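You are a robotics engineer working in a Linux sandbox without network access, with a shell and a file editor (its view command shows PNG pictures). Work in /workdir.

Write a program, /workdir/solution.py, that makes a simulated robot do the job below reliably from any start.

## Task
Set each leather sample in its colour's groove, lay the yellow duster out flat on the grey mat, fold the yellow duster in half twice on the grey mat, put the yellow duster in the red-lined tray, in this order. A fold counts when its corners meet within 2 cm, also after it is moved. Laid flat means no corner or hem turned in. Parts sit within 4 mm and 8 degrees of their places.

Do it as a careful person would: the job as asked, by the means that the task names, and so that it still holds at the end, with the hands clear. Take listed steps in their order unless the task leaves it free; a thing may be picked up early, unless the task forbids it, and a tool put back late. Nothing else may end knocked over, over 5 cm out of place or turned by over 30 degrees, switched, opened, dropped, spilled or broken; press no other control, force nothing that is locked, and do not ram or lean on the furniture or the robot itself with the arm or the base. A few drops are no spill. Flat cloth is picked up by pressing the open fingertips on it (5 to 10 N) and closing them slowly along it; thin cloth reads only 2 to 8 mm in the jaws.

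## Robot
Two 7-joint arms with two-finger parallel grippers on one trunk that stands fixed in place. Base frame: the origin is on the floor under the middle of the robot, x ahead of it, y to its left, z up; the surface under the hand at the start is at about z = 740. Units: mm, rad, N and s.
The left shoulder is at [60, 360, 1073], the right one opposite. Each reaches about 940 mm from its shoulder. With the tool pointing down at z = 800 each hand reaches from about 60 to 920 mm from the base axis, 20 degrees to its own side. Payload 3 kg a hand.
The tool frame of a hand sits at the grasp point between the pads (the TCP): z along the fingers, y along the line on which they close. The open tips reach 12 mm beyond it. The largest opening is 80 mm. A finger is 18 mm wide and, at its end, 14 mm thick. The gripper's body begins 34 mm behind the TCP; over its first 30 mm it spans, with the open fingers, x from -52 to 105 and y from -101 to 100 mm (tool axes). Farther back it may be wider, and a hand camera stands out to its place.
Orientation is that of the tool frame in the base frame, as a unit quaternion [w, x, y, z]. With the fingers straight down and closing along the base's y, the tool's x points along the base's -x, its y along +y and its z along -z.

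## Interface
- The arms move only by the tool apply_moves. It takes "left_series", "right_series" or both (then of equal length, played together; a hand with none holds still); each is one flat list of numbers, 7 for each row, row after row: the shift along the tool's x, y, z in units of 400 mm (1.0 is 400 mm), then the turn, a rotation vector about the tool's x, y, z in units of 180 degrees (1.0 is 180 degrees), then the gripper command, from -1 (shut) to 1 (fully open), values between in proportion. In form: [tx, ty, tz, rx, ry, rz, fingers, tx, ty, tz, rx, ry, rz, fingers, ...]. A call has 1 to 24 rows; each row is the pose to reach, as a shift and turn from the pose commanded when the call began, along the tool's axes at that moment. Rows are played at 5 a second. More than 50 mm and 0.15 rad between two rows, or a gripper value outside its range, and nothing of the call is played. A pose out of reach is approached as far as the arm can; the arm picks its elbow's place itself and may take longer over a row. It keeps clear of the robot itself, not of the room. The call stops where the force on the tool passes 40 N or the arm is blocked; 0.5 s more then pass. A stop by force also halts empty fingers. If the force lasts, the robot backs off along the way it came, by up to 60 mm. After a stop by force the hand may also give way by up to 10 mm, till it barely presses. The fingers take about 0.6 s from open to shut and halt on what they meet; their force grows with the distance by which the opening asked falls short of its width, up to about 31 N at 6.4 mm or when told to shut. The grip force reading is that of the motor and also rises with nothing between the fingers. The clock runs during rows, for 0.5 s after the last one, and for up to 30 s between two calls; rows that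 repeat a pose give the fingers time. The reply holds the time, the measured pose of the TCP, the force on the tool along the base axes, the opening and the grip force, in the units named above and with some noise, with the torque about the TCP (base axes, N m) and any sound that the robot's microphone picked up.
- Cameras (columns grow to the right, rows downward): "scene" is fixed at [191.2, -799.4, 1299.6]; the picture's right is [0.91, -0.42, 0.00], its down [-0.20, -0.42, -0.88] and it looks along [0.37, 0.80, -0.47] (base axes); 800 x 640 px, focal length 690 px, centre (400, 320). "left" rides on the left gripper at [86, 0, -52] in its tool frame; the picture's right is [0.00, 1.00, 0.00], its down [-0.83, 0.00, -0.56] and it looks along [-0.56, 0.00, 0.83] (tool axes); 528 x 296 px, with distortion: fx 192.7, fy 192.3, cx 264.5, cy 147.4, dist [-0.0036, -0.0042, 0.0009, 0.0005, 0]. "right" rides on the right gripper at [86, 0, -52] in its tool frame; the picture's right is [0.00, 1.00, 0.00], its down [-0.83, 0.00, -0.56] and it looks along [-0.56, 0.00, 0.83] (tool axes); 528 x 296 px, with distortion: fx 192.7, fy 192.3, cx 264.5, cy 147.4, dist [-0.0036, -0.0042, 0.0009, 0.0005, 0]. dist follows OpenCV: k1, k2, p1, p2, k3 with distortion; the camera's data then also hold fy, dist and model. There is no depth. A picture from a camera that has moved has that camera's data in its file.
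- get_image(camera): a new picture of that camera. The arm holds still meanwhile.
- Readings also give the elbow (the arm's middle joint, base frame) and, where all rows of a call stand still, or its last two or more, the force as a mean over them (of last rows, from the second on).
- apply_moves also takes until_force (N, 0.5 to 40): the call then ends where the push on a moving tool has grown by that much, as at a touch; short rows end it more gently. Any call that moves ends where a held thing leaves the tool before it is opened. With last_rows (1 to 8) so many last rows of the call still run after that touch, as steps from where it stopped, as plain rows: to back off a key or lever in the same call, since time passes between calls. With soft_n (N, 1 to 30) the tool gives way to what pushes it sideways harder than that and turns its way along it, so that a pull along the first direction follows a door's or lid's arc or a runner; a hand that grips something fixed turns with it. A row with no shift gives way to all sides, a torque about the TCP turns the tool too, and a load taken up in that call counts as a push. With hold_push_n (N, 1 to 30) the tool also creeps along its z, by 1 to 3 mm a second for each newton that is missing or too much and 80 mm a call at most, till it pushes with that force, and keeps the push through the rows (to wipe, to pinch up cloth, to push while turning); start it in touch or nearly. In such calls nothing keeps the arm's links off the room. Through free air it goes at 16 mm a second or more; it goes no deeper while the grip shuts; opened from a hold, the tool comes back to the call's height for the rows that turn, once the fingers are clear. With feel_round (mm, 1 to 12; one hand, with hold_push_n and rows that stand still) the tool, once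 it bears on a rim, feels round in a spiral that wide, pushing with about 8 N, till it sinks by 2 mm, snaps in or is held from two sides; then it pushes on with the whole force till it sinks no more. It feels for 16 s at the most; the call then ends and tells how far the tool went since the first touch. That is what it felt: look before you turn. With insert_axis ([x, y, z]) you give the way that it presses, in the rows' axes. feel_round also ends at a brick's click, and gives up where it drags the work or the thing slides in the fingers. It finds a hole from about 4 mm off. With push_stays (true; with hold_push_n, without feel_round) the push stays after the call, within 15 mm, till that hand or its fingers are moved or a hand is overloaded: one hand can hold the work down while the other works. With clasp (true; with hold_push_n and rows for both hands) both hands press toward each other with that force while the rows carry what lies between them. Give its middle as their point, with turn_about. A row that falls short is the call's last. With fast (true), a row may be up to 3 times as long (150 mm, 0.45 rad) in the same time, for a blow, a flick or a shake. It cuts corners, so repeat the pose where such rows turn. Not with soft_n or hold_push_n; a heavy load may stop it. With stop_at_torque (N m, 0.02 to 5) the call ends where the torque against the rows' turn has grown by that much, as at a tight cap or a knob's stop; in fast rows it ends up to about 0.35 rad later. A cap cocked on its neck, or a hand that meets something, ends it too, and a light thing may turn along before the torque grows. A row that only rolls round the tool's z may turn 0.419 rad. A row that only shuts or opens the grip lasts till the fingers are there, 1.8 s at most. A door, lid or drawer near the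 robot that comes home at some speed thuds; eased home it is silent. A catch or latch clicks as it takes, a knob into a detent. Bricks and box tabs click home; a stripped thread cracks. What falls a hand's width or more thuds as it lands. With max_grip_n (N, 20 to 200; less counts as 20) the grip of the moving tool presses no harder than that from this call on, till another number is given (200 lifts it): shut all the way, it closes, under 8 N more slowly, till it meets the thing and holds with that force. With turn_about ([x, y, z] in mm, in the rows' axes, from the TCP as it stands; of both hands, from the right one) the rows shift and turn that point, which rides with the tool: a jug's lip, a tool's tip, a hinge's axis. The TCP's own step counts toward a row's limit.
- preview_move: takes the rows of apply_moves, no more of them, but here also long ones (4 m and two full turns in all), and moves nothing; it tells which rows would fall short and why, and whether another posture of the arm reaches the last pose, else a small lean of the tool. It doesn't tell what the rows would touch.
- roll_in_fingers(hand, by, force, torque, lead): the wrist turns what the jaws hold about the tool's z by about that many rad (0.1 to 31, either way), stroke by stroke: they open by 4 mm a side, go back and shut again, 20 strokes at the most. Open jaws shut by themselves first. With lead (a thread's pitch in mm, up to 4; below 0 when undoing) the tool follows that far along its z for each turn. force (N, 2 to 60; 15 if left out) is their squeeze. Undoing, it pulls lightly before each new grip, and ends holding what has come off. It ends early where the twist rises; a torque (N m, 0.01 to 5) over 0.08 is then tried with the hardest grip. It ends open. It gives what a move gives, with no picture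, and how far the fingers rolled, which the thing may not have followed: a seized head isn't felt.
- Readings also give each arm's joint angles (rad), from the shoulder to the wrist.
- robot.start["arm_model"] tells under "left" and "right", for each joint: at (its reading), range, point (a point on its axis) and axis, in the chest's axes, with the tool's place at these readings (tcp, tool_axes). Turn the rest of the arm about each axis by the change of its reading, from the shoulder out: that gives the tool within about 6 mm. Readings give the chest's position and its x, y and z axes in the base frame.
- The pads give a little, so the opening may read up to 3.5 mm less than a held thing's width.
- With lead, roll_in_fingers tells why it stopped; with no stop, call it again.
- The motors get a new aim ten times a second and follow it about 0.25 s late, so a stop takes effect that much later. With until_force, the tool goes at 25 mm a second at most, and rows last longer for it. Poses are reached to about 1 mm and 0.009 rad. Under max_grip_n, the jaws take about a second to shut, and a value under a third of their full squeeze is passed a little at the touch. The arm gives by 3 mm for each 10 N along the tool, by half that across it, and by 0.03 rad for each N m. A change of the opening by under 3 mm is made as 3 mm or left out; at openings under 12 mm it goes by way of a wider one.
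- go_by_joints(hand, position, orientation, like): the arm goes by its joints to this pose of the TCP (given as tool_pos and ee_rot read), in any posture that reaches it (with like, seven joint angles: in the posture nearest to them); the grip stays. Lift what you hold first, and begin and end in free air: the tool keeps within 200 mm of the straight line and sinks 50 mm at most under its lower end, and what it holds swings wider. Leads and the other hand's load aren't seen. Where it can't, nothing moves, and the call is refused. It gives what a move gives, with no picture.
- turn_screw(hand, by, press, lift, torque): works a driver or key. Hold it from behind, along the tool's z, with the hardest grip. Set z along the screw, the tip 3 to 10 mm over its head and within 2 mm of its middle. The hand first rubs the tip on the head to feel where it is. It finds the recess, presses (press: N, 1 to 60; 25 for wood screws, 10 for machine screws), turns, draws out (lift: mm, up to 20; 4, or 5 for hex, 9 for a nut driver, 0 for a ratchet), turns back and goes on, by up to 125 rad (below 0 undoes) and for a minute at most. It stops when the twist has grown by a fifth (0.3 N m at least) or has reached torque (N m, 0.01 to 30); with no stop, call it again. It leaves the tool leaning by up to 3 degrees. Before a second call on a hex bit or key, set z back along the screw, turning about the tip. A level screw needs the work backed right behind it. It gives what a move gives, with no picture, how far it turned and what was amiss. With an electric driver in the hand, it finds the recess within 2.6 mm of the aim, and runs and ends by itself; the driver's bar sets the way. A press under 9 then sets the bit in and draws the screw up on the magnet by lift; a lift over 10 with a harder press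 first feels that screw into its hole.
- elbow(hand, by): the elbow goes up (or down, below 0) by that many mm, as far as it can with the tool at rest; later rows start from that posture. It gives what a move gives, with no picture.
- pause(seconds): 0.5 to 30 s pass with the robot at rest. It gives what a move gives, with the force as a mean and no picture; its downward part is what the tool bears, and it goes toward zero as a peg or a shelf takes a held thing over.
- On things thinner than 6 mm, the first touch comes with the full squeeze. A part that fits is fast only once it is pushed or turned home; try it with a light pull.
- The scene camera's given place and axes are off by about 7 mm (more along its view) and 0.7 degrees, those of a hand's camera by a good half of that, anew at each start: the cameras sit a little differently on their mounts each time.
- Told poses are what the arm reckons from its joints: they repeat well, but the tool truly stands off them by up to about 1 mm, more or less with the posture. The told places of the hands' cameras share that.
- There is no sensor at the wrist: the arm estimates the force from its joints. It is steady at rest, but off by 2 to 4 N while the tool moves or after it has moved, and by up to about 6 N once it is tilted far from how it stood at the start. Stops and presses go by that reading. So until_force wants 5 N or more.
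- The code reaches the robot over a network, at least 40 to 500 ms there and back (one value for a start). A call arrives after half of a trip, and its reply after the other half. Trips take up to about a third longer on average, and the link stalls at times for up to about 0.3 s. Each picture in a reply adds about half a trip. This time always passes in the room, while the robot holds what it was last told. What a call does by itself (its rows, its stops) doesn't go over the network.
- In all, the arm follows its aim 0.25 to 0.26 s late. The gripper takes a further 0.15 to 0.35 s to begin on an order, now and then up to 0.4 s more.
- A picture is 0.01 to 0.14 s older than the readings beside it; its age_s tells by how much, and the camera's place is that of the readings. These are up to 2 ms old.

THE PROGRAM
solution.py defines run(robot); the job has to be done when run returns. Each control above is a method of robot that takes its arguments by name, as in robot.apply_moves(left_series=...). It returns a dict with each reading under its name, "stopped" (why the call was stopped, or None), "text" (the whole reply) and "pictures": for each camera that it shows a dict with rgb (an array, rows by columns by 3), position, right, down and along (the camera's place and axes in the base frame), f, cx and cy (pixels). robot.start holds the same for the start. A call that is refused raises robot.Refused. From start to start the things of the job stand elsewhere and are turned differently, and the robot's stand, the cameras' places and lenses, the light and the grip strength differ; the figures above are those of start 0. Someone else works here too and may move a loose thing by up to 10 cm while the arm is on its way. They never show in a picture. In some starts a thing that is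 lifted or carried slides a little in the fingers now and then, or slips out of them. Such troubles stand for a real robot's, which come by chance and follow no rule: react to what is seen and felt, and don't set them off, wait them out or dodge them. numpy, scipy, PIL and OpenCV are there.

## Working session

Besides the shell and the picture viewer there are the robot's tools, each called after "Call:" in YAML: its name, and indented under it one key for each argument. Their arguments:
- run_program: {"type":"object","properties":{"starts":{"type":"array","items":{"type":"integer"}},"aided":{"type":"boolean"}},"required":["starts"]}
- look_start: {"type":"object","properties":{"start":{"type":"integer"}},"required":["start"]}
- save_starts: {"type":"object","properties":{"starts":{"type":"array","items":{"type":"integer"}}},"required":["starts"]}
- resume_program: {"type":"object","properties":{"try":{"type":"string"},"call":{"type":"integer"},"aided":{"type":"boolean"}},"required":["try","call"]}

Start 0 reads:
time_s: 0.0
left_tool_pos: [507.9, 206.0, 1023.8]
left_ee_rot: [-0.001, 0.0, 1.0, 0.0]
left_ft_force: [0.0, 0.0, 0.0]
left_torque: [0.0, 0.0, 0.0]
left_gripper_width: 80.0
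left_grasp_force: 0.1
left_joint angles: [0.232, -0.162, 0.096, 2.384, 0.021, 0.922, 0.316]
left_elbow: [87.2, 345.0, 1398.1]
right_tool_pos: [647.7, -181.4, 1026.2]
right_ee_rot: [0.0, 0.0, 1.0, 0.0]
right_ft_force: [0.0, 0.0, 0.0]
right_torque: [0.0, 0.0, 0.0]
right_gripper_width: 80.0
right_grasp_force: 0.0
right_joint angles: [0.225, 0.237, 0.075, 1.876, -0.021, 1.028, 0.309]
right_elbow: [209.0, -319.1, 1361.2]
chest position: [-0.0, 0.0, 1073.0]
chest axes: [[1.0, 0.0004, 0.0], [-0.0004, 1.0, 0.0], [0.0, 0.0, 1.0]]
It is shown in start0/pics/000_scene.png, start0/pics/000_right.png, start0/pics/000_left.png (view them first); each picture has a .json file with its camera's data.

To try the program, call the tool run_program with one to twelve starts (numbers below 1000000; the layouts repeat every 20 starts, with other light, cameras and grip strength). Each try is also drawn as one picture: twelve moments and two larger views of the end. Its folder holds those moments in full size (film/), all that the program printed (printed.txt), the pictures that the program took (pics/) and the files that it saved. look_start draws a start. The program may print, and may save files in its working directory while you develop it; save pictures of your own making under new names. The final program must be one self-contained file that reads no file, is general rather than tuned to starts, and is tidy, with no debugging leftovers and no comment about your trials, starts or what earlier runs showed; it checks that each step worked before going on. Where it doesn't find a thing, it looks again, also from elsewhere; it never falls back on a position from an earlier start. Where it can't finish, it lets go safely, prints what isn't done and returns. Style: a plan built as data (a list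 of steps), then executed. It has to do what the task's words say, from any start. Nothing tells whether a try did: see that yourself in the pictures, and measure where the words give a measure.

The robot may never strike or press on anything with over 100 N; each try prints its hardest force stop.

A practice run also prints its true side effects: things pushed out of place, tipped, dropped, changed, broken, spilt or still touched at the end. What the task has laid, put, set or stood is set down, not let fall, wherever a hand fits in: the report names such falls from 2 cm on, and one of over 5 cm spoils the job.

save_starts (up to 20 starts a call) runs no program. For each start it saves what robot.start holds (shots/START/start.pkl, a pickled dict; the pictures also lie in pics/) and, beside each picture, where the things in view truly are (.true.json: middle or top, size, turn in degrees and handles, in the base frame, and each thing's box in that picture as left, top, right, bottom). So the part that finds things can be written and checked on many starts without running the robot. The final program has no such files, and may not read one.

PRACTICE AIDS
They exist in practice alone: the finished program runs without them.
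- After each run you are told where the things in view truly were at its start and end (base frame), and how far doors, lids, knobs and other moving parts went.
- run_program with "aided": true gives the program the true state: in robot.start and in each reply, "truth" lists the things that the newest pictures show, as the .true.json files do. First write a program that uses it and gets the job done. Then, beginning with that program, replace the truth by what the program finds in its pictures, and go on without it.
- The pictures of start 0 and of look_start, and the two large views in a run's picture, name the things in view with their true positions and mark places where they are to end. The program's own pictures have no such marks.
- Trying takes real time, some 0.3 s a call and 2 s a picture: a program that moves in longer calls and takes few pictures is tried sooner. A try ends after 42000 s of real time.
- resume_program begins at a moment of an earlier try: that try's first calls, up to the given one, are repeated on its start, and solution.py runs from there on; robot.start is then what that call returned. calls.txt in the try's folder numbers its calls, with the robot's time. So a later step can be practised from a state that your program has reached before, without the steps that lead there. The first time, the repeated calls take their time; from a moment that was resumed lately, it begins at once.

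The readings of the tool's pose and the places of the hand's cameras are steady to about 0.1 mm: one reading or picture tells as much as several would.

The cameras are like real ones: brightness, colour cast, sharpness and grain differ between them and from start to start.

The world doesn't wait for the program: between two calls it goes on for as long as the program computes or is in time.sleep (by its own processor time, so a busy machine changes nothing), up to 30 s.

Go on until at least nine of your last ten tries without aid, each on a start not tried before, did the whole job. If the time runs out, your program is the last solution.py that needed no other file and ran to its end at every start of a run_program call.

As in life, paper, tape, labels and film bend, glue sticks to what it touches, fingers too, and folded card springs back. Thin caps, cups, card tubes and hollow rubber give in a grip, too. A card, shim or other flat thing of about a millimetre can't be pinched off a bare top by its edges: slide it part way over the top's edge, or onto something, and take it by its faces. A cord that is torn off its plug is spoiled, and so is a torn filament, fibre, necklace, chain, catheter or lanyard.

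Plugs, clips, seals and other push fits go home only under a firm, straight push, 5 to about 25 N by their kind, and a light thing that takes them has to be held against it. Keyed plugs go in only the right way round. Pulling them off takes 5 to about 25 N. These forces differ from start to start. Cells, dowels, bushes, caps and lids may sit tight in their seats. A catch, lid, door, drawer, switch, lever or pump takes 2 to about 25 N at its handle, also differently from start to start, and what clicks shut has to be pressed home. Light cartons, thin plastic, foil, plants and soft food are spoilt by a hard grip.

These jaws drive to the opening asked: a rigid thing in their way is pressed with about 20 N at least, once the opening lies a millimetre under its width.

```bash
cd /workdir; ls -laR . | head -50; cat start0/pics/*.json; nproc; free -g
```

```text
.:
total 16
drwxr-xr-x  4 agent agent 4096 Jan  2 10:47 .
drwxr-xr-x 22 root  root  4096 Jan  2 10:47 ..
drwxr-xr-x  2 agent agent 4096 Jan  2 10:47 pics
drwxr-xr-x  3 agent agent 4096 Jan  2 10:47 start0

./pics:
total 8
drwxr-xr-x 2 agent agent 4096 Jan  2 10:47 .
drwxr-xr-x 4 agent agent 4096 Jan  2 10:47 ..

./start0:
total 12
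drwxr-xr-x 3 agent agent 4096 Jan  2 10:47 .
drwxr-xr-x 4 agent agent 4096 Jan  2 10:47 ..
drwxr-xr-x 2 agent agent 4096 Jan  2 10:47 pics

./start0/pics:
total 1192
drwxr-xr-x 2 agent agent   4096 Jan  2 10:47 .
drwxr-xr-x 3 agent agent   4096 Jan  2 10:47 ..
-rw-r--r-- 1 agent agent    272 Jan  1  1970 000_left.json
-rw-r--r-- 1 agent agent 270085 Jan  1  1970 000_left.png
-rw-r--r-- 1 agent agent    270 Jan  1  1970 000_right.json
-rw-r--r-- 1 agent agent 213151 Jan  1  1970 000_right.png
-rw-r--r-- 1 agent agent    197 Jan  1  1970 000_scene.json
-rw-r--r-- 1 agent agent 708926 Jan  1  1970 000_scene.png
{"position": [421.0, 206.0, 1075.2], "right": [-0.0001, 1.0, 0.0001], "down": [0.8282, 0.0001, 0.5604], "along": [0.5604, 0.0001, -0.8282], "f": 192.7, "cx": 264.5, "cy": 147.4, "fy": 192.3, "dist": [-0.0036, -0.0042, 0.0009, 0.0005, 0], "model": "radial", "age_s": 0.028}{"position": [560.9, -181.1, 1078.7], "right": [0.0008, 1.0, 0.0008], "down": [0.827, -0.001, 0.5623], "along": [0.5623, 0.0002, -0.827], "f": 192.7, "cx": 264.5, "cy": 147.4, "fy": 192.3, "dist": [-0.0036, -0.0042, 0.0009, 0.0005, 0], "model": "radial", "age_s": 0.034}{"position": [191.2, -799.4, 1299.6], "right": [0.9061, -0.4231, 0.0], "down": [-0.1971, -0.4222, -0.8848], "along": [0.3743, 0.8017, -0.4659], "f": 690.4, "cx": 400.0, "cy": 320.0, "age_s": 0.068}2
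               total        used        free      shared  buff/cache   available
Mem:               3           0           3           0           0           3
Swap:              0           0           0
```

View /workdir/start0/pics/000_scene.png

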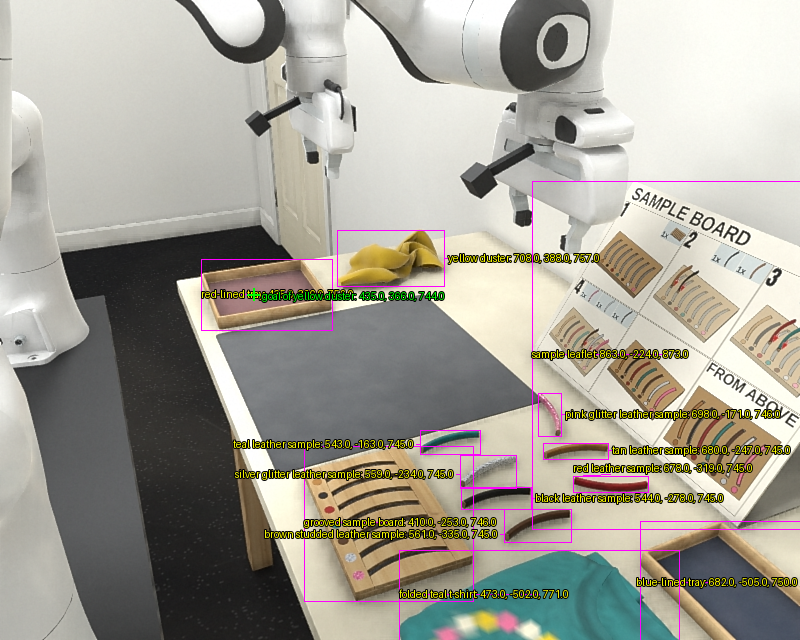

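View /workdir/start0/pics/000_left.png

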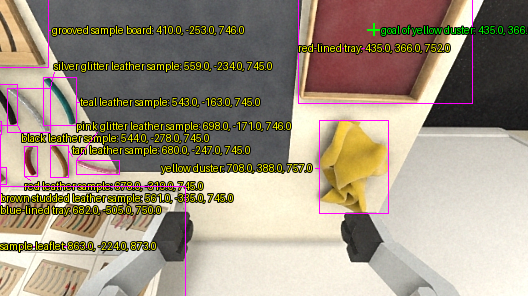

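View /workdir/start0/pics/000_right.png

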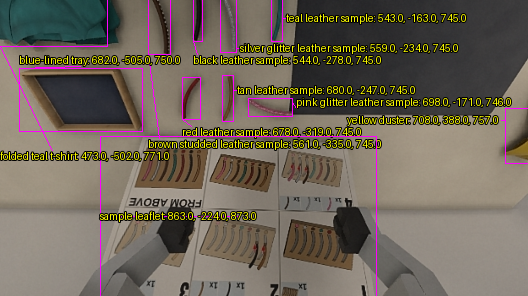

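Call:
save_starts:
  starts: [0,1,2,3,4,5,6,7,8,9,10,11,12,13,14,15,16,17,18,19]

```text
shots/0: start.pkl, pics/000_scene.true.json, pics/000_right.true.json, pics/000_left.true.json
shots/1: start.pkl, pics/000_scene.true.json, pics/000_right.true.json, pics/000_left.true.json
shots/2: start.pkl, pics/000_scene.true.json, pics/000_right.true.json, pics/000_left.true.json
shots/3: start.pkl, pics/000_scene.true.json, pics/000_right.true.json, pics/000_left.true.json
shots/4: start.pkl, pics/000_scene.true.json, pics/000_right.true.json, pics/000_left.true.json
shots/5: start.pkl, pics/000_scene.true.json, pics/000_right.true.json, pics/000_left.true.json
shots/6: start.pkl, pics/000_scene.true.json, pics/000_right.true.json, pics/000_left.true.json
shots/7: start.pkl, pics/000_scene.true.json, pics/000_right.true.json, pics/000_left.true.json
shots/8: start.pkl, pics/000_scene.true.json, pics/000_right.true.json, pics/000_left.true.json
shots/9: start.pkl, pics/000_scene.true.json, pics/000_right.true.json, pics/000_left.true.json
shots/10: start.pkl, pics/000_scene.true.json, pics/000_right.true.json, pics/000_left.true.json
shots/11: start.pkl, pics/000_scene.true.json, pics/000_right.true.json, pics/000_left.true.json
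shots/12: start.pkl, pics/000_scene.true.json, pics/000_right.true.json, pics/000_left.true.json
shots/13: start.pkl, pics/000_scene.true.json, pics/000_right.true.json, pics/000_left.true.json
shots/14: start.pkl, pics/000_scene.true.json, pics/000_right.true.json, pics/000_left.true.json
shots/15: start.pkl, pics/000_scene.true.json, pics/000_right.true.json, pics/000_left.true.json
shots/16: start.pkl, pics/000_scene.true.json, pics/000_right.true.json, pics/000_left.true.json
shots/17: start.pkl, pics/000_scene.true.json, pics/000_right.true.json, pics/000_left.true.json
shots/18: start.pkl, pics/000_scene.true.json, pics/000_right.true.json, pics/000_left.true.json
shots/19: start.pkl, pics/000_scene.true.json, pics/000_right.true.json, pics/000_left.true.json
```

```bash
cd /workdir; ls shots/0 shots/0/pics; cat shots/0/pics/000_scene.true.json; python3 -c "
import pickle
d=pickle.load(open('shots/0/start.pkl','rb'))
for k,v in d.items():
    if k=='pictures':
        for c,p in v.items(): print(c,{a:(b if a!='rgb' else b.shape) for a,b in p.items()})
    else: print(k,v)
"; python3 -V; pip list 2>/dev/null
```

```text
shots/0:
pics
start.pkl

shots/0/pics:
000_left.json
000_left.png
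000_left.true.json
000_right.json
000_right.png
000_right.true.json
000_scene.json
000_scene.png
000_scene.true.json
{"time_s": 0.0, "things": [{"name": "grooved sample board", "centre": [410.0, -253.0, 746.0], "size": [196.0, 128.0, 13.0], "yaw": -92.0, "tilt": 0, "foot_top_z": [740.0, 753.0], "box": [304, 446, 473, 601]}, {"name": "tan leather sample", "centre": [680.0, -247.0, 745.0], "size": [14.0, 86.0, 10.0], "yaw": -104.0, "tilt": 0, "foot_top_z": [740.0, 750.0], "box": [543, 443, 608, 459]}, {"name": "black leather sample", "centre": [544.0, -278.0, 745.0], "size": [14.0, 86.0, 10.0], "yaw": -98.0, "tilt": 0, "foot_top_z": [740.0, 750.0], "box": [461, 487, 531, 509]}, {"name": "red leather sample", "centre": [678.0, -319.0, 745.0], "size": [14.0, 86.0, 10.0], "yaw": 60.0, "tilt": 0, "foot_top_z": [740.0, 750.0], "box": [573, 476, 648, 492]}, {"name": "teal leather sample", "centre": [543.0, -163.0, 745.0], "size": [14.0, 86.0, 10.0], "yaw": -90.0, "tilt": 0, "foot_top_z": [740.0, 750.0], "box": [420, 430, 480, 454]}, {"name": "brown studded leather sample", "centre": [561.0, -335.0, 745.0], "size": [14.0, 86.0, 10.0], "yaw": -89.0, "tilt": 0, "foot_top_z": [740.0, 750.0], "box": [504, 509, 571, 542]}, {"name": "silver glitter leather sample", "centre": [559.0, -234.0, 745.0], "size": [14.0, 86.0, 10.0], "yaw": -80.0, "tilt": 0, "foot_top_z": [740.0, 750.0], "box": [460, 455, 516, 488]}, {"name": "pink glitter leather sample", "centre": [698.0, -171.0, 746.0], "size": [14.0, 86.0, 10.0], "yaw": 162.0, "tilt": 7, "foot_top_z": [739.0, 753.0], "box": [538, 393, 561, 436]}, {"name": "yellow duster", "centre": [708.0, 388.0, 757.0], "corners": [[576.0, 340.0, 755.0], [794.0, 338.0, 748.0], [816.0, 420.0, 741.0], [640.0, 451.0, 753.0]], "top_z": 804.0, "own_corners": [[816.0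, 420.0, 741.0], [794.0, 338.0, 748.0], [585.0, 387.0, 741.0], [716.0, 471.0, 742.0]], "lies_open": 0.27, "box": [337, 230, 444, 286]}, {"name": "grey mat", "top": [517.0, 60.0, 742.0], "size": [390.0, 390.0], "yaw": 90.0}, {"name": "cloth tray", "top": [435.0, 366.0, 744.0], "size": [190.0, 190.0], "yaw": -92.0}, {"name": "sample leaflet", "centre": [863.0, -224.0, 873.0], "size": [420.0, 193.0, 265.0], "yaw": -92.0, "tilt": 0, "foot_top_z": [740.0, 1005.0], "box": [532, 181, 800, 529]}, {"name": "red-lined tray", "centre": [435.0, 366.0, 752.0], "size": [200.0, 200.0, 24.0], "yaw": -92.0, "tilt": 0, "foot_top_z": [740.0, 764.0], "box": [201, 259, 332, 330]}, {"name": "blue-lined tray", "centre": [682.0, -505.0, 750.0], "size": [160.0, 110.0, 20.0], "yaw": -90.0, "tilt": 0, "foot_top_z": [740.0, 760.0], "box": [640, 521, 800, 640]}, {"name": "folded teal t-shirt", "centre": [473.0, -502.0, 771.0], "size": [215.0, 244.0, 21.0], "yaw": -89.0, "tilt": 0, "foot_top_z": [759.0, 783.0], "box": [399, 550, 679, 640]}]}stopped None
text time_s: 0.0
left_tool_pos: [507.9, 206.0, 1023.8]
left_ee_rot: [-0.001, 0.0, 1.0, 0.0]
left_ft_force: [0.0, 0.0, 0.0]
left_torque: [0.0, 0.0, 0.0]
left_gripper_width: 80.0
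left_grasp_force: 0.1
left_joint angles: [0.232, -0.162, 0.096, 2.384, 0.021, 0.922, 0.316]
left_elbow: [87.2, 345.0, 1398.1]
right_tool_pos: [647.7, -181.4, 1026.2]
right_ee_rot: [0.0, 0.0, 1.0, 0.0]
right_ft_force: [0.0, 0.0, 0.0]
right_torque: [0.0, 0.0, 0.0]
right_gripper_width: 80.0
right_grasp_force: 0.0
right_joint angles: [0.225, 0.237, 0.075, 1.876, -0.021, 1.028, 0.309]
right_elbow: [209.0, -319.1, 1361.2]
chest position: [-0.0, 0.0, 1073.0]
chest axes: [[1.0, 0.0004, 0.0], [-0.0004, 1.0, 0.0], [0.0, 0.0, 1.0]]
time_s 0.0
left_tool_pos [507.9, 206.0, 1023.8]
left_ee_rot [-0.001, 0.0, 1.0, 0.0]
left_ft_force [0.0, 0.0, 0.0]
left_torque [0.0, 0.0, 0.0]
left_gripper_width 80.0
left_grasp_force 0.1
left_joint angles [0.232, -0.162, 0.096, 2.384, 0.021, 0.922, 0.316]
left_elbow [87.2, 345.0, 1398.1]
right_tool_pos [647.7, -181.4, 1026.2]
right_ee_rot [0.0, 0.0, 1.0, 0.0]
right_ft_force [0.0, 0.0, 0.0]
right_torque [0.0, 0.0, 0.0]
right_gripper_width 80.0
right_grasp_force 0.0
right_joint angles [0.225, 0.237, 0.075, 1.876, -0.021, 1.028, 0.309]
right_elbow [209.0, -319.1, 1361.2]
chest position [-0.0, 0.0, 1073.0]
chest axes [[1.0, 0.0004, 0.0], [-0.0004, 1.0, 0.0], [0.0, 0.0, 1.0]]
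scene {'position': array([ 191.2, -799.4, 1299.6]), 'right': array([ 0.9061, -0.4231,  0.    ]), 'down': array([-0.1971, -0.4222, -0.8848]), 'along': array([ 0.3743,  0.8017, -0.4659]), 'f': 690.4, 'cx': 400.0, 'cy': 320.0, 'age_s': 0.068, 'rgb': (640, 800, 3)}
right {'position': array([ 560.9, -181.1, 1078.7]), 'right': array([8.e-04, 1.e+00, 8.e-04]), 'down': array([ 0.827 , -0.001 ,  0.5623]), 'along': array([ 5.623e-01,  2.000e-04, -8.270e-01]), 'f': 192.7, 'cx': 264.5, 'cy': 147.4, 'fy': 192.3, 'dist': array([-0.0036, -0.0042,  0.0009,  0.0005,  0.    ]), 'model': 'radial', 'age_s': 0.034, 'rgb': (296, 528, 3)}
left {'position': array([ 421. ,  206. , 1075.2]), 'right': array([-1.e-04,  1.e+00,  1.e-04]), 'down': array([8.282e-01, 1.000e-04, 5.604e-01]), 'along': array([ 5.604e-01,  1.000e-04, -8.282e-01]), 'f': 192.7, 'cx': 264.5, 'cy': 147.4, 'fy': 192.3, 'dist': array([-0.0036, -0.0042,  0.0009,  0.0005,  0.    ]), 'model': 'radial', 'age_s': 0.028, 'rgb': (296, 528, 3)}
arm_model {'left': {'at': [0.23283, -0.16214, 0.09634, 2.38325, 0.02147, 0.92206, 0.31521], 'range': [[-2.86234, 2.86234], [-1.72788, 1.72788], [-2.86234, 2.86234], [0.10472, 3.03687], [-2.86234, 2.86234], [-0.57596, 3.12414], [-3.64774, 2.07694]], 'point': [[60.0, 360.0, 0.0], [60.0, 360.0, 0.0], [10.3, 371.8, 311.9], [87.4, 345.4, 325.1], [424.7, 233.3, 158.1], [424.7, 233.3, 158.1], [508.1, 206.0, 50.9]], 'axis': [[0.0, 0.0, -1.0], [0.2308, 0.973, 0.0], [0.1571, -0.0373, -0.9869], [0.322, 0.9466, 0.0155], [-0.7561, 0.2473, 0.6059], [0.3097, 0.9508, -0.0016], [0.0025, 0.0008, 1.0]], 'slides': [False, False, False, False, False, False, False], 'tcp': [507.9, 205.9, -49.1], 'tool_axes': [[-1.0, -0.0004, 0.0025], [-0.0004, 1.0, -0.0008], [-0.0025, -0.0008, -1.0]]}, 'right': {'at': [0.22532, 0.23789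, 0.07453, 1.87571, -0.02059, 1.0287, 0.3084], 'range': [[-2.86234, 2.86234], [-1.72788, 1.72788], [-2.86234, 2.86234], [0.10472, 3.03687], [-2.86234, 2.86234], [-0.57596, 3.12414], [-3.64774, 2.07694]], 'point': [[60.0, -360.0, 0.0], [60.0, -360.0, 0.0], [132.6, -343.4, 307.1], [209.1, -319.5, 287.7], [563.6, -208.4, 160.3], [563.6, -208.4, 160.3], [647.5, -181.7, 53.3]], 'axis': [[0.0, 0.0, 1.0], [-0.2235, 0.9747, 0.0], [0.2297, 0.0527, 0.9718], [-0.2933, 0.9558, 0.0175], [0.8163, 0.26, -0.5159], [-0.3035, 0.9528, -0.0001], [0.0001, 0.0, -1.0]], 'slides': [False, False, False, False, False, False, False], 'tcp': [647.5, -181.7, -46.7], 'tool_axes': [[-1.0, 0.0001, -0.0001], [0.0001, 1.0, 0.0], [0.0001, 0.0, -1.0]]}}
Python 3.13.15
```

```bash
cd /workdir; mkdir -p v; python3 -c "
from PIL import Image
import pickle
for g in range(5):
    W=Image.new('RGB',(1600,1280))
    for i in range(4):
        d=pickle.load(open(f'shots/{g*4+i}/start.pkl','rb'))
        W.paste(Image.fromarray(d['pictures']['scene']['rgb']),((i%2)*800,(i//2)*640))
    W.save(f'v/scenes{g}.png')
"
```

```text
(no output)
```

View /workdir/v/scenes0.png

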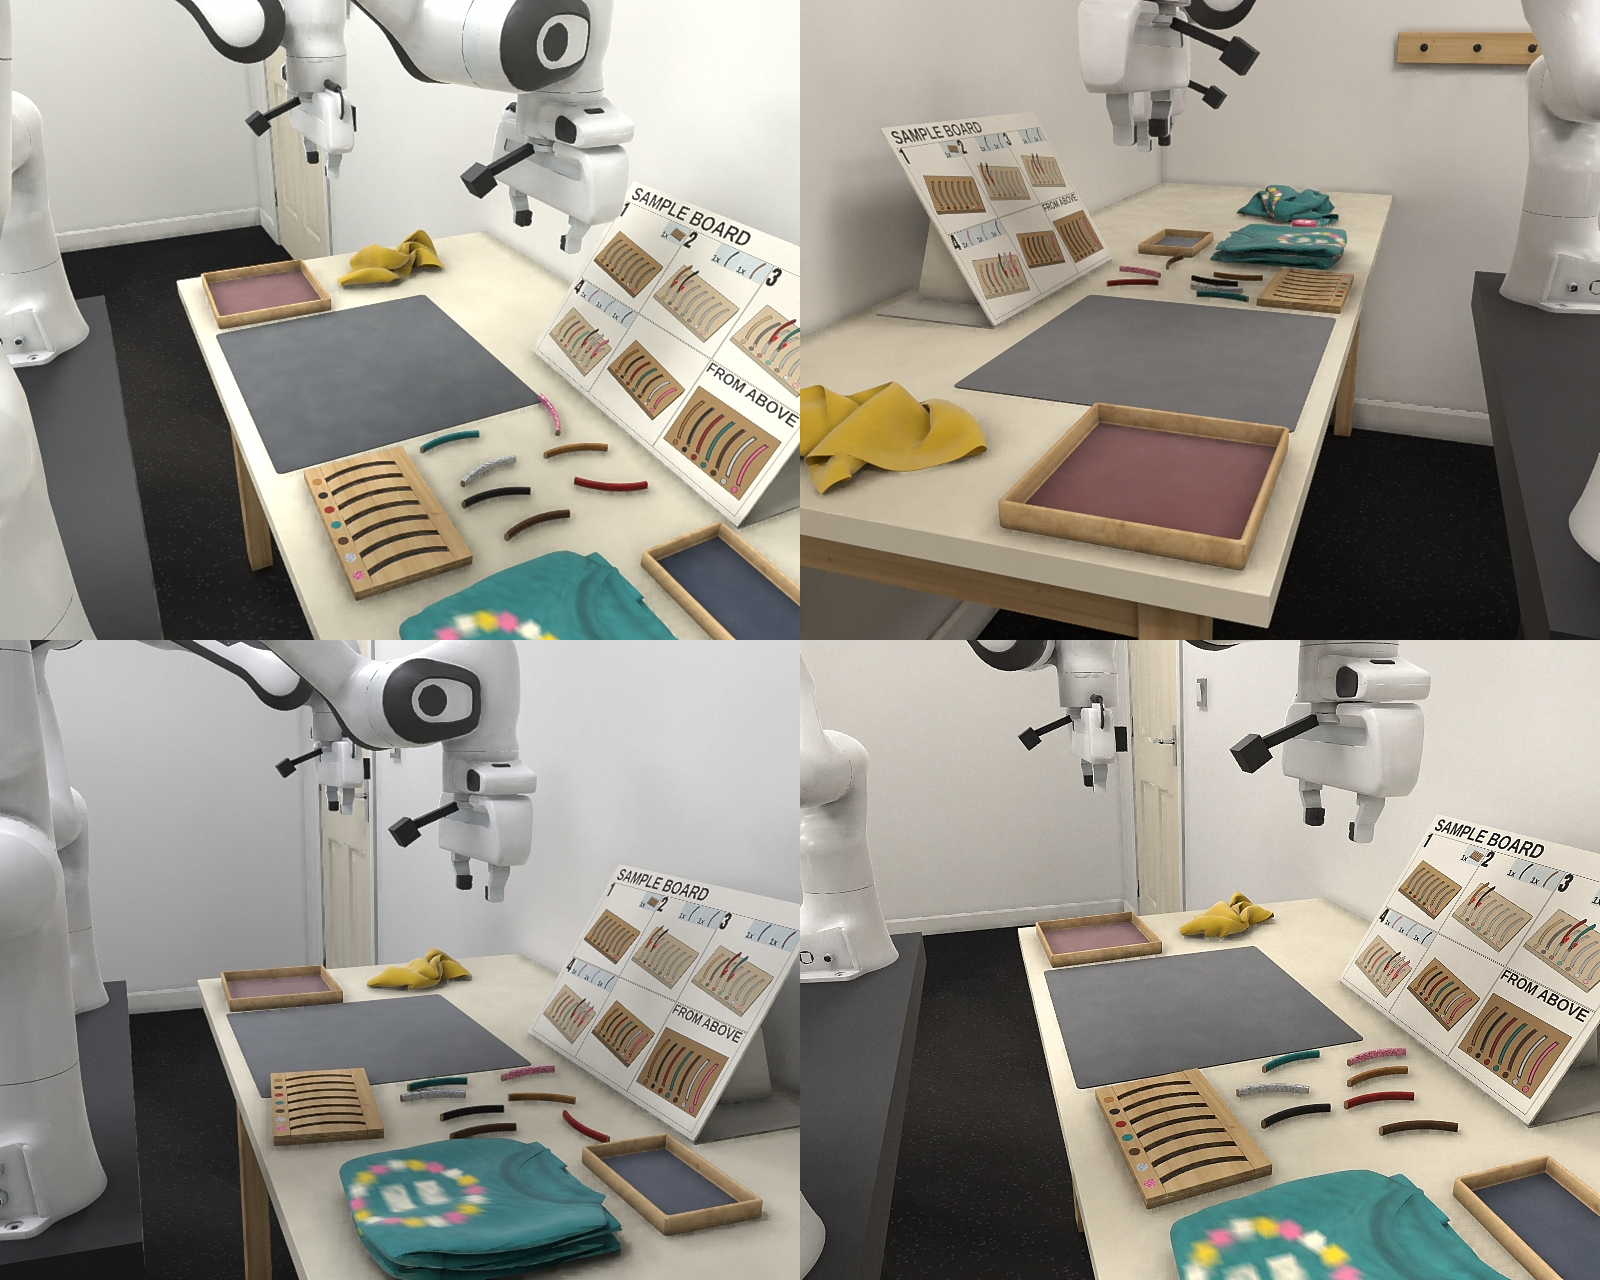

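View /workdir/v/scenes1.png

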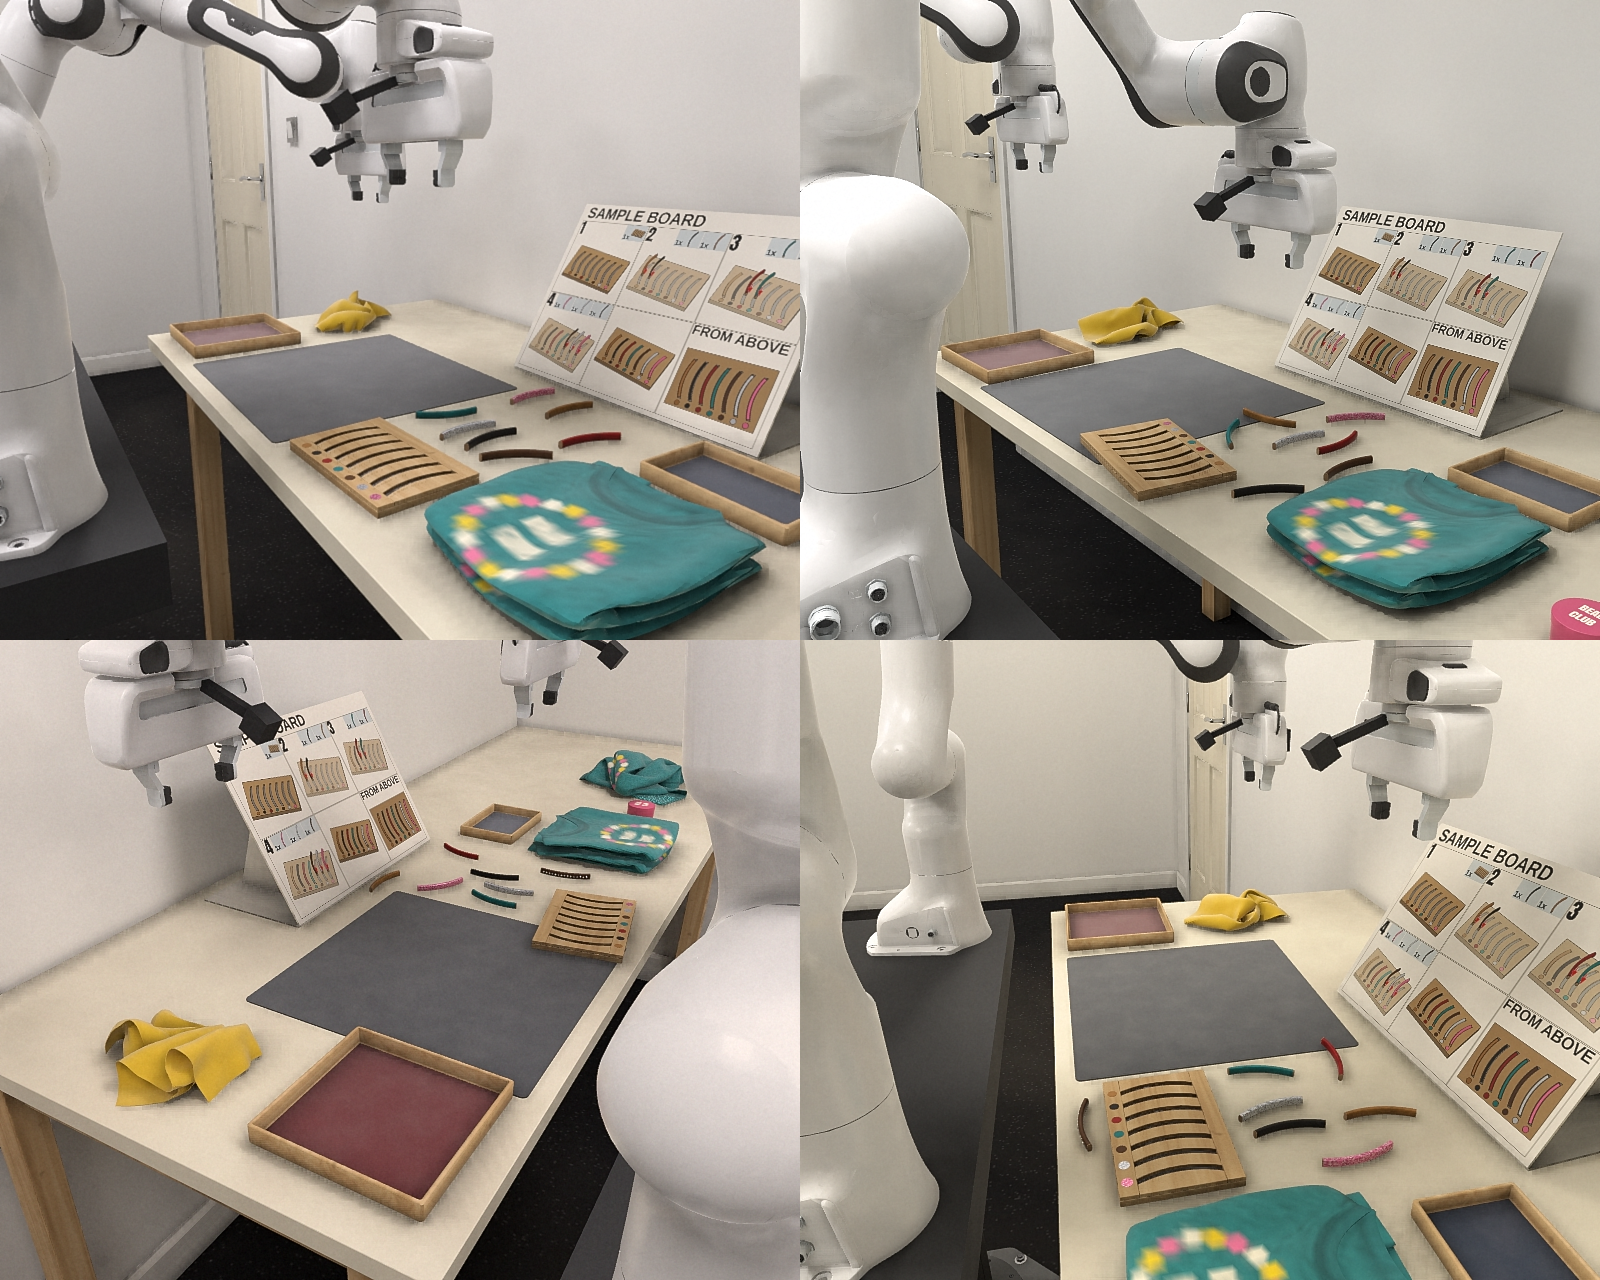

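```bash
cd /workdir; python3 -c "
import json
for s in range(20):
    T={}
    for c in ['scene','left','right']:
        for t in json.load(open(f'shots/{s}/pics/000_{c}.true.json'))['things']: T[t['name']]=t
    print('==',s, json.load(open(f'shots/{s}/pics/000_scene.json'))['position'])
    print('  '+'; '.join(f\"{n.replace(' leather sample','')} {[int(x) for x in t.get('centre',t.get('top'))]} {t.get('yaw','')} {('T'+str(t['tilt'])) if t.get('tilt') else ''}\" for n,t in T.items()))
"; python3 -c "import cv2,scipy,numpy;print(cv2.__version__,scipy.__version__,numpy.__version__)"
```

```text
== 0 [191.2, -799.4, 1299.6]
  grooved sample board [410, -253, 746] -92.0 ; tan [680, -247, 745] -104.0 ; black [544, -278, 745] -98.0 ; red [678, -319, 745] 60.0 ; teal [543, -163, 745] -90.0 ; brown studded [561, -335, 745] -89.0 ; silver glitter [559, -234, 745] -80.0 ; pink glitter [698, -171, 746] 162.0 T7; yellow duster [708, 388, 757]  ; grey mat [517, 60, 742] 90.0 ; cloth tray [435, 366, 744] -92.0 ; sample leaflet [863, -224, 873] -92.0 ; red-lined tray [435, 366, 752] -92.0 ; blue-lined tray [682, -505, 750] -90.0 ; folded teal t-shirt [473, -502, 771] -89.0 
== 1 [282.4, 957.6, 1094.2]
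  grooved sample board [433, -259, 746] -90.0 ; tan [560, -304, 745] -87.0 ; black [591, -262, 745] -99.0 ; red [718, -211, 745] 113.0 ; teal [556, -182, 745] 87.0 ; brown studded [698, -369, 745] 178.0 ; silver glitter [576, -219, 745] -87.0 ; pink glitter [730, -284, 745] 75.0 ; yellow duster [765, 397, 757]  ; grey mat [567, 60, 742] 90.0 ; cloth tray [470, 390, 744] -90.0 ; sample leaflet [911, -151, 873] -91.0 ; red-lined tray [470, 390, 752] -90.0 ; blue-lined tray [732, -505, 750] -90.0 ; folded teal t-shirt [525, -498, 750] -91.0 
== 2 [157.5, -1269.2, 1188.7]
  grooved sample board [391, -242, 748] -99.0 T1; tan [664, -307, 745] -116.0 ; black [562, -320, 745] -89.0 ; red [670, -403, 745] 8.0 ; teal [554, -217, 745] -91.0 ; brown studded [553, -375, 745] -88.0 ; silver glitter [534, -254, 745] -99.0 ; pink glitter [686, -218, 745] -83.0 ; yellow duster [717, 316, 755]  ; grey mat [517, 10, 742] 90.0 ; cloth tray [435, 311, 744] -92.0 ; sample leaflet [864, -266, 873] -89.0 ; red-lined tray [435, 311, 752] -92.0 ; folded teal t-shirt [476, -548, 750] -91.0 ; blue-lined tray [682, -555, 750] -90.0 
== 3 [303.0, -872.7, 1169.4]
  grooved sample board [460, -303, 746] -86.0 ; tan [723, -274, 745] -87.0 ; black [593, -318, 745] -86.0 ; red [697, -321, 745] -96.0 ; teal [639, -208, 745] -81.0 ; brown studded [707, -381, 745] -104.0 ; silver glitter [589, -264, 745] -105.0 ; pink glitter [748, -233, 745] -88.0 ; yellow duster [758, 339, 756]  ; grey mat [567, 10, 742] 90.0 ; cloth tray [484, 319, 744] -88.0 ; red-lined tray [484, 319, 752] -88.0 ; sample leaflet [920, -207, 873] -91.0 ; folded teal t-shirt [525, -548, 750] -91.0 ; blue-lined tray [732, -555, 750] -90.0 
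== 4 [62.5, -1065.7, 1068.8]
  grooved sample board [403, -454, 746] -87.0 ; tan [704, -443, 745] -90.0 ; black [551, -465, 745] -84.0 ; red [651, -532, 745] -103.0 ; teal [554, -370, 745] 71.0 ; brown studded [546, -520, 745] -117.0 ; silver glitter [545, -428, 745] -90.0 ; pink glitter [699, -375, 745] -87.0 ; yellow duster [703, 198, 756]  ; grey mat [517, -140, 742] 90.0 ; cloth tray [435, 183, 744] -90.0 ; red-lined tray [435, 183, 752] -90.0 ; folded teal t-shirt [476, -698, 750] -91.0 
== 5 [-123.5, -1090.5, 1172.7]
  grooved sample board [435, -215, 748] 81.0 T1; tan [639, -195, 747] 19.0 T2; black [488, -374, 745] -118.0 ; red [657, -319, 745] 100.0 ; teal [563, -209, 746] -44.0 T6; brown studded [608, -380, 745] -86.0 ; silver glitter [623, -274, 745] -93.0 ; pink glitter [744, -261, 745] -119.0 ; yellow duster [758, 369, 756]  ; grey mat [567, 10, 742] 90.0 ; cloth tray [486, 311, 744] -88.0 ; red-lined tray [486, 311, 752] -88.0 ; sample leaflet [916, -205, 873] -90.0 ; folded teal t-shirt [525, -548, 750] -91.0 ; blue-lined tray [732, -555, 750] -90.0 
== 6 [65.9, 722.6, 1274.5]
  grooved sample board [345, -317, 748] -80.0 T1; tan [697, -302, 745] 176.0 ; black [543, -418, 745] -80.0 ; red [642, -485, 745] -106.0 ; teal [505, -327, 745] -99.0 ; brown studded [439, -485, 745] -79.0 ; silver glitter [499, -376, 745] -85.0 ; pink glitter [604, -336, 745] -35.0 ; yellow duster [638, 241, 757]  ; grey mat [467, -90, 742] 90.0 ; cloth tray [387, 206, 744] -91.0 ; red-lined tray [387, 206, 752] -91.0 ; sample leaflet [816, -305, 873] -90.0 
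== 7 [286.7, -885.1, 1224.4]
  grooved sample board [370, -308, 746] -90.0 ; tan [618, -331, 745] -99.0 ; black [506, -332, 745] -90.0 ; red [611, -214, 746] 174.0 T6; teal [507, -218, 745] -106.0 ; brown studded [279, -276, 745] -1.0 ; silver glitter [496, -293, 745] -78.0 ; pink glitter [563, -393, 745] 97.0 ; yellow duster [630, 337, 755]  ; grey mat [467, 10, 742] 90.0 ; cloth tray [377, 334, 744] -91.0 ; sample leaflet [805, -232, 873] -86.0 ; red-lined tray [377, 334, 752] -91.0 ; blue-lined tray [632, -555, 750] -90.0 
== 8 [161.7, 810.0, 1168.1]
  grooved sample board [512, -200, 748] 109.0 T1; tan [776, -293, 745] -94.0 ; black [656, -348, 745] -92.0 ; red [795, -345, 745] -91.0 ; teal [474, -371, 745] -101.0 ; brown studded [714, -391, 745] 93.0 ; silver glitter [668, -302, 745] -100.0 ; pink glitter [775, -244, 745] 105.0 ; yellow duster [827, 297, 759]  ; grey mat [617, 10, 742] 90.0 ; cloth tray [532, 339, 744] -91.0 ; pink tin [557, -755, 755] -90.0 ; red-lined tray [532, 339, 752] -91.0 ; folded teal t-shirt [576, -548, 750] -91.0 
== 9 [112.2, -841.6, 1071.1]
  grooved sample board [339, -302, 746] -90.0 ; tan [605, -315, 745] 170.0 ; black [500, -313, 745] -101.0 ; red [660, -298, 745] 10.0 ; teal [484, -214, 745] -92.0 ; brown studded [465, -356, 745] -91.0 ; silver glitter [471, -261, 745] -76.0 ; pink glitter [598, -196, 746] 76.0 T7; yellow duster [642, 346, 756]  ; grey mat [467, 10, 742] 90.0 ; cloth tray [387, 308, 744] -91.0 ; red-lined tray [387, 308, 752] -91.0 ; sample leaflet [822, -164, 873] -93.0 ; folded teal t-shirt [426, -548, 750] -91.0 ; blue-lined tray [632, -555, 750] -90.0 
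== 10 [332.7, -919.1, 1089.0]
  grooved sample board [372, -301, 746] -89.0 ; tan [614, -395, 745] 98.0 ; black [505, -329, 745] -97.0 ; red [650, -305, 745] -74.0 ; teal [503, -227, 745] -101.0 ; brown studded [508, -392, 745] -93.0 ; silver glitter [506, -276, 745] -86.0 ; pink glitter [661, -217, 745] 118.0 ; yellow duster [636, 323, 758]  ; grey mat [467, 10, 742] 90.0 ; cloth tray [368, 325, 744] -90.0 ; sample leaflet [827, -231, 873] -91.0 ; red-lined tray [368, 325, 752] -90.0 ; blue-lined tray [632, -555, 750] -90.0 ; folded teal t-shirt [422, -552, 771] -89.0 
== 11 [164.3, -877.4, 1264.0]
  grooved sample board [393, -356, 746] -93.0 ; tan [653, -246, 747] 10.0 T2; black [545, -410, 745] -144.0 ; red [683, -371, 745] 88.0 ; teal [573, -249, 746] -123.0 T2; brown studded [655, -443, 745] -78.0 ; silver glitter [602, -327, 745] -103.0 ; pink glitter [742, -276, 745] 170.0 ; yellow duster [680, 304, 756]  ; grey mat [517, -40, 742] 90.0 ; cloth tray [418, 291, 744] -90.0 ; sample leaflet [871, -258, 873] -89.0 ; folded teal t-shirt [476, -598, 750] -91.0 ; red-lined tray [418, 291, 752] -90.0 ; blue-lined tray [682, -605, 750] -90.0 
== 12 [83.0, -1196.7, 1233.1]
  grooved sample board [358, -151, 748] 107.0 T1; tan [635, -360, 745] 64.0 ; black [515, -278, 745] -91.0 ; red [631, -275, 745] 91.0 ; teal [551, -184, 745] -93.0 ; brown studded [495, -332, 745] -116.0 ; silver glitter [548, -240, 745] -88.0 ; pink glitter [647, -195, 745] 137.0 ; yellow duster [670, 343, 758]  ; grey mat [467, 60, 742] 90.0 ; cloth tray [373, 380, 744] -86.0 ; sample leaflet [817, -173, 873] -90.0 ; red-lined tray [373, 380, 752] -86.0 ; folded teal t-shirt [426, -498, 750] -91.0 ; blue-lined tray [632, -505, 750] -90.0 
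== 13 [17.3, -1235.4, 1313.8]
  grooved sample board [350, -280, 748] 75.0 T1; tan [614, -340, 745] -93.0 ; black [512, -381, 745] -87.0 ; red [638, -387, 745] -76.0 ; teal [519, -248, 747] 5.0 T2; brown studded [637, -441, 745] -74.0 ; silver glitter [499, -322, 745] -89.0 ; pink glitter [606, -272, 745] 128.0 ; yellow duster [657, 306, 757]  ; grey mat [467, -40, 742] 90.0 ; cloth tray [369, 273, 744] -94.0 ; sample leaflet [813, -261, 873] -88.0 ; red-lined tray [369, 273, 752] -94.0 ; folded teal t-shirt [423, -602, 771] -89.0 
== 14 [274.2, -1047.2, 1096.4]
  grooved sample board [437, -406, 746] -86.0 ; tan [694, -361, 745] -108.0 ; black [566, -384, 745] -82.0 ; red [716, -425, 745] 70.0 ; teal [751, -518, 745] 101.0 ; brown studded [584, -458, 745] -117.0 ; silver glitter [780, -306, 745] 167.0 ; pink glitter [592, -324, 745] 58.0 ; yellow duster [769, 220, 755]  ; grey mat [567, -90, 742] 90.0 ; cloth tray [478, 209, 744] -91.0 ; red-lined tray [478, 209, 752] -91.0 ; sample leaflet [922, -318, 873] -88.0 ; folded teal t-shirt [523, -652, 771] -89.0 
== 15 [10.5, -860.1, 1294.0]
  grooved sample board [483, -407, 746] -92.0 ; tan [744, -396, 745] -101.0 ; black [760, -529, 745] -78.0 ; red [738, -470, 745] -88.0 ; teal [617, -321, 745] -80.0 ; brown studded [610, -467, 745] -81.0 ; silver glitter [612, -385, 745] -61.0 ; pink glitter [758, -342, 745] -82.0 ; yellow duster [734, 233, 755]  ; grey mat [567, -90, 742] 90.0 ; cloth tray [480, 243, 744] -90.0 ; red-lined tray [480, 243, 752] -90.0 ; folded teal t-shirt [526, -648, 750] -91.0 ; sample leaflet [918, -279, 873] -91.0 ; blue-lined tray [732, -655, 750] -90.0 
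== 16 [333.2, -961.9, 1131.6]
  grooved sample board [436, -349, 746] -99.0 ; tan [782, -367, 745] -7.0 ; black [678, -360, 745] -97.0 ; red [718, -431, 745] -154.0 ; teal [615, -268, 745] 87.0 ; brown studded [595, -431, 745] -63.0 ; silver glitter [573, -329, 745] -112.0 ; pink glitter [768, -253, 745] -67.0 ; yellow duster [737, 269, 755]  ; grey mat [567, -40, 742] 90.0 ; cloth tray [476, 278, 744] -97.0 ; red-lined tray [476, 278, 752] -97.0 
== 17 [216.9, 886.2, 1114.8]
  grooved sample board [455, -207, 748] 109.0 T1; tan [721, -305, 745] -86.0 ; black [648, -363, 745] 3.0 ; red [727, -351, 745] -96.0 ; teal [716, -422, 745] -35.0 ; brown studded [557, -373, 745] -47.0 ; silver glitter [623, -258, 745] -69.0 ; pink glitter [785, -119, 745] 3.0 ; yellow duster [738, 325, 758]  ; grey mat [567, 10, 742] 90.0 ; cloth tray [481, 327, 744] -85.0 ; red-lined tray [481, 327, 752] -85.0 ; folded teal t-shirt [526, -548, 750] -91.0 
== 18 [95.2, -912.0, 1162.5]
  grooved sample board [447, -352, 746] -90.0 ; tan [757, -364, 745] 93.0 ; black [629, -400, 745] -88.0 ; red [751, -441, 745] 83.0 ; teal [599, -272, 745] -99.0 ; brown studded [633, -448, 745] 84.0 ; silver glitter [572, -362, 745] -86.0 ; pink glitter [724, -271, 745] 68.0 ; yellow duster [737, 257, 756]  ; grey mat [567, -40, 742] 90.0 ; cloth tray [477, 287, 744] -89.0 ; folded teal t-shirt [526, -598, 750] -91.0 ; red-lined tray [477, 287, 752] -89.0 ; sample leaflet [934, -328, 873] -90.0 ; blue-lined tray [732, -605, 750] -90.0 
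== 19 [176.1, -853.3, 1140.7]
  grooved sample board [427, -250, 746] -98.0 ; tan [675, -212, 745] 105.0 ; black [698, -359, 745] 58.0 ; red [689, -291, 745] -81.0 ; teal [613, -159, 745] 106.0 ; brown studded [565, -338, 745] -81.0 ; silver glitter [566, -271, 745] 40.0 ; pink glitter [727, -108, 745] 171.0 ; yellow duster [675, 364, 755]  ; grey mat [517, 60, 742] 90.0 ; cloth tray [439, 370, 744] -90.0 ; red-lined tray [439, 370, 752] -90.0 ; sample leaflet [870, -121, 873] -86.0 ; folded teal t-shirt [476, -498, 750] -91.0 
4.12.0 1.16.1 2.3.5
```

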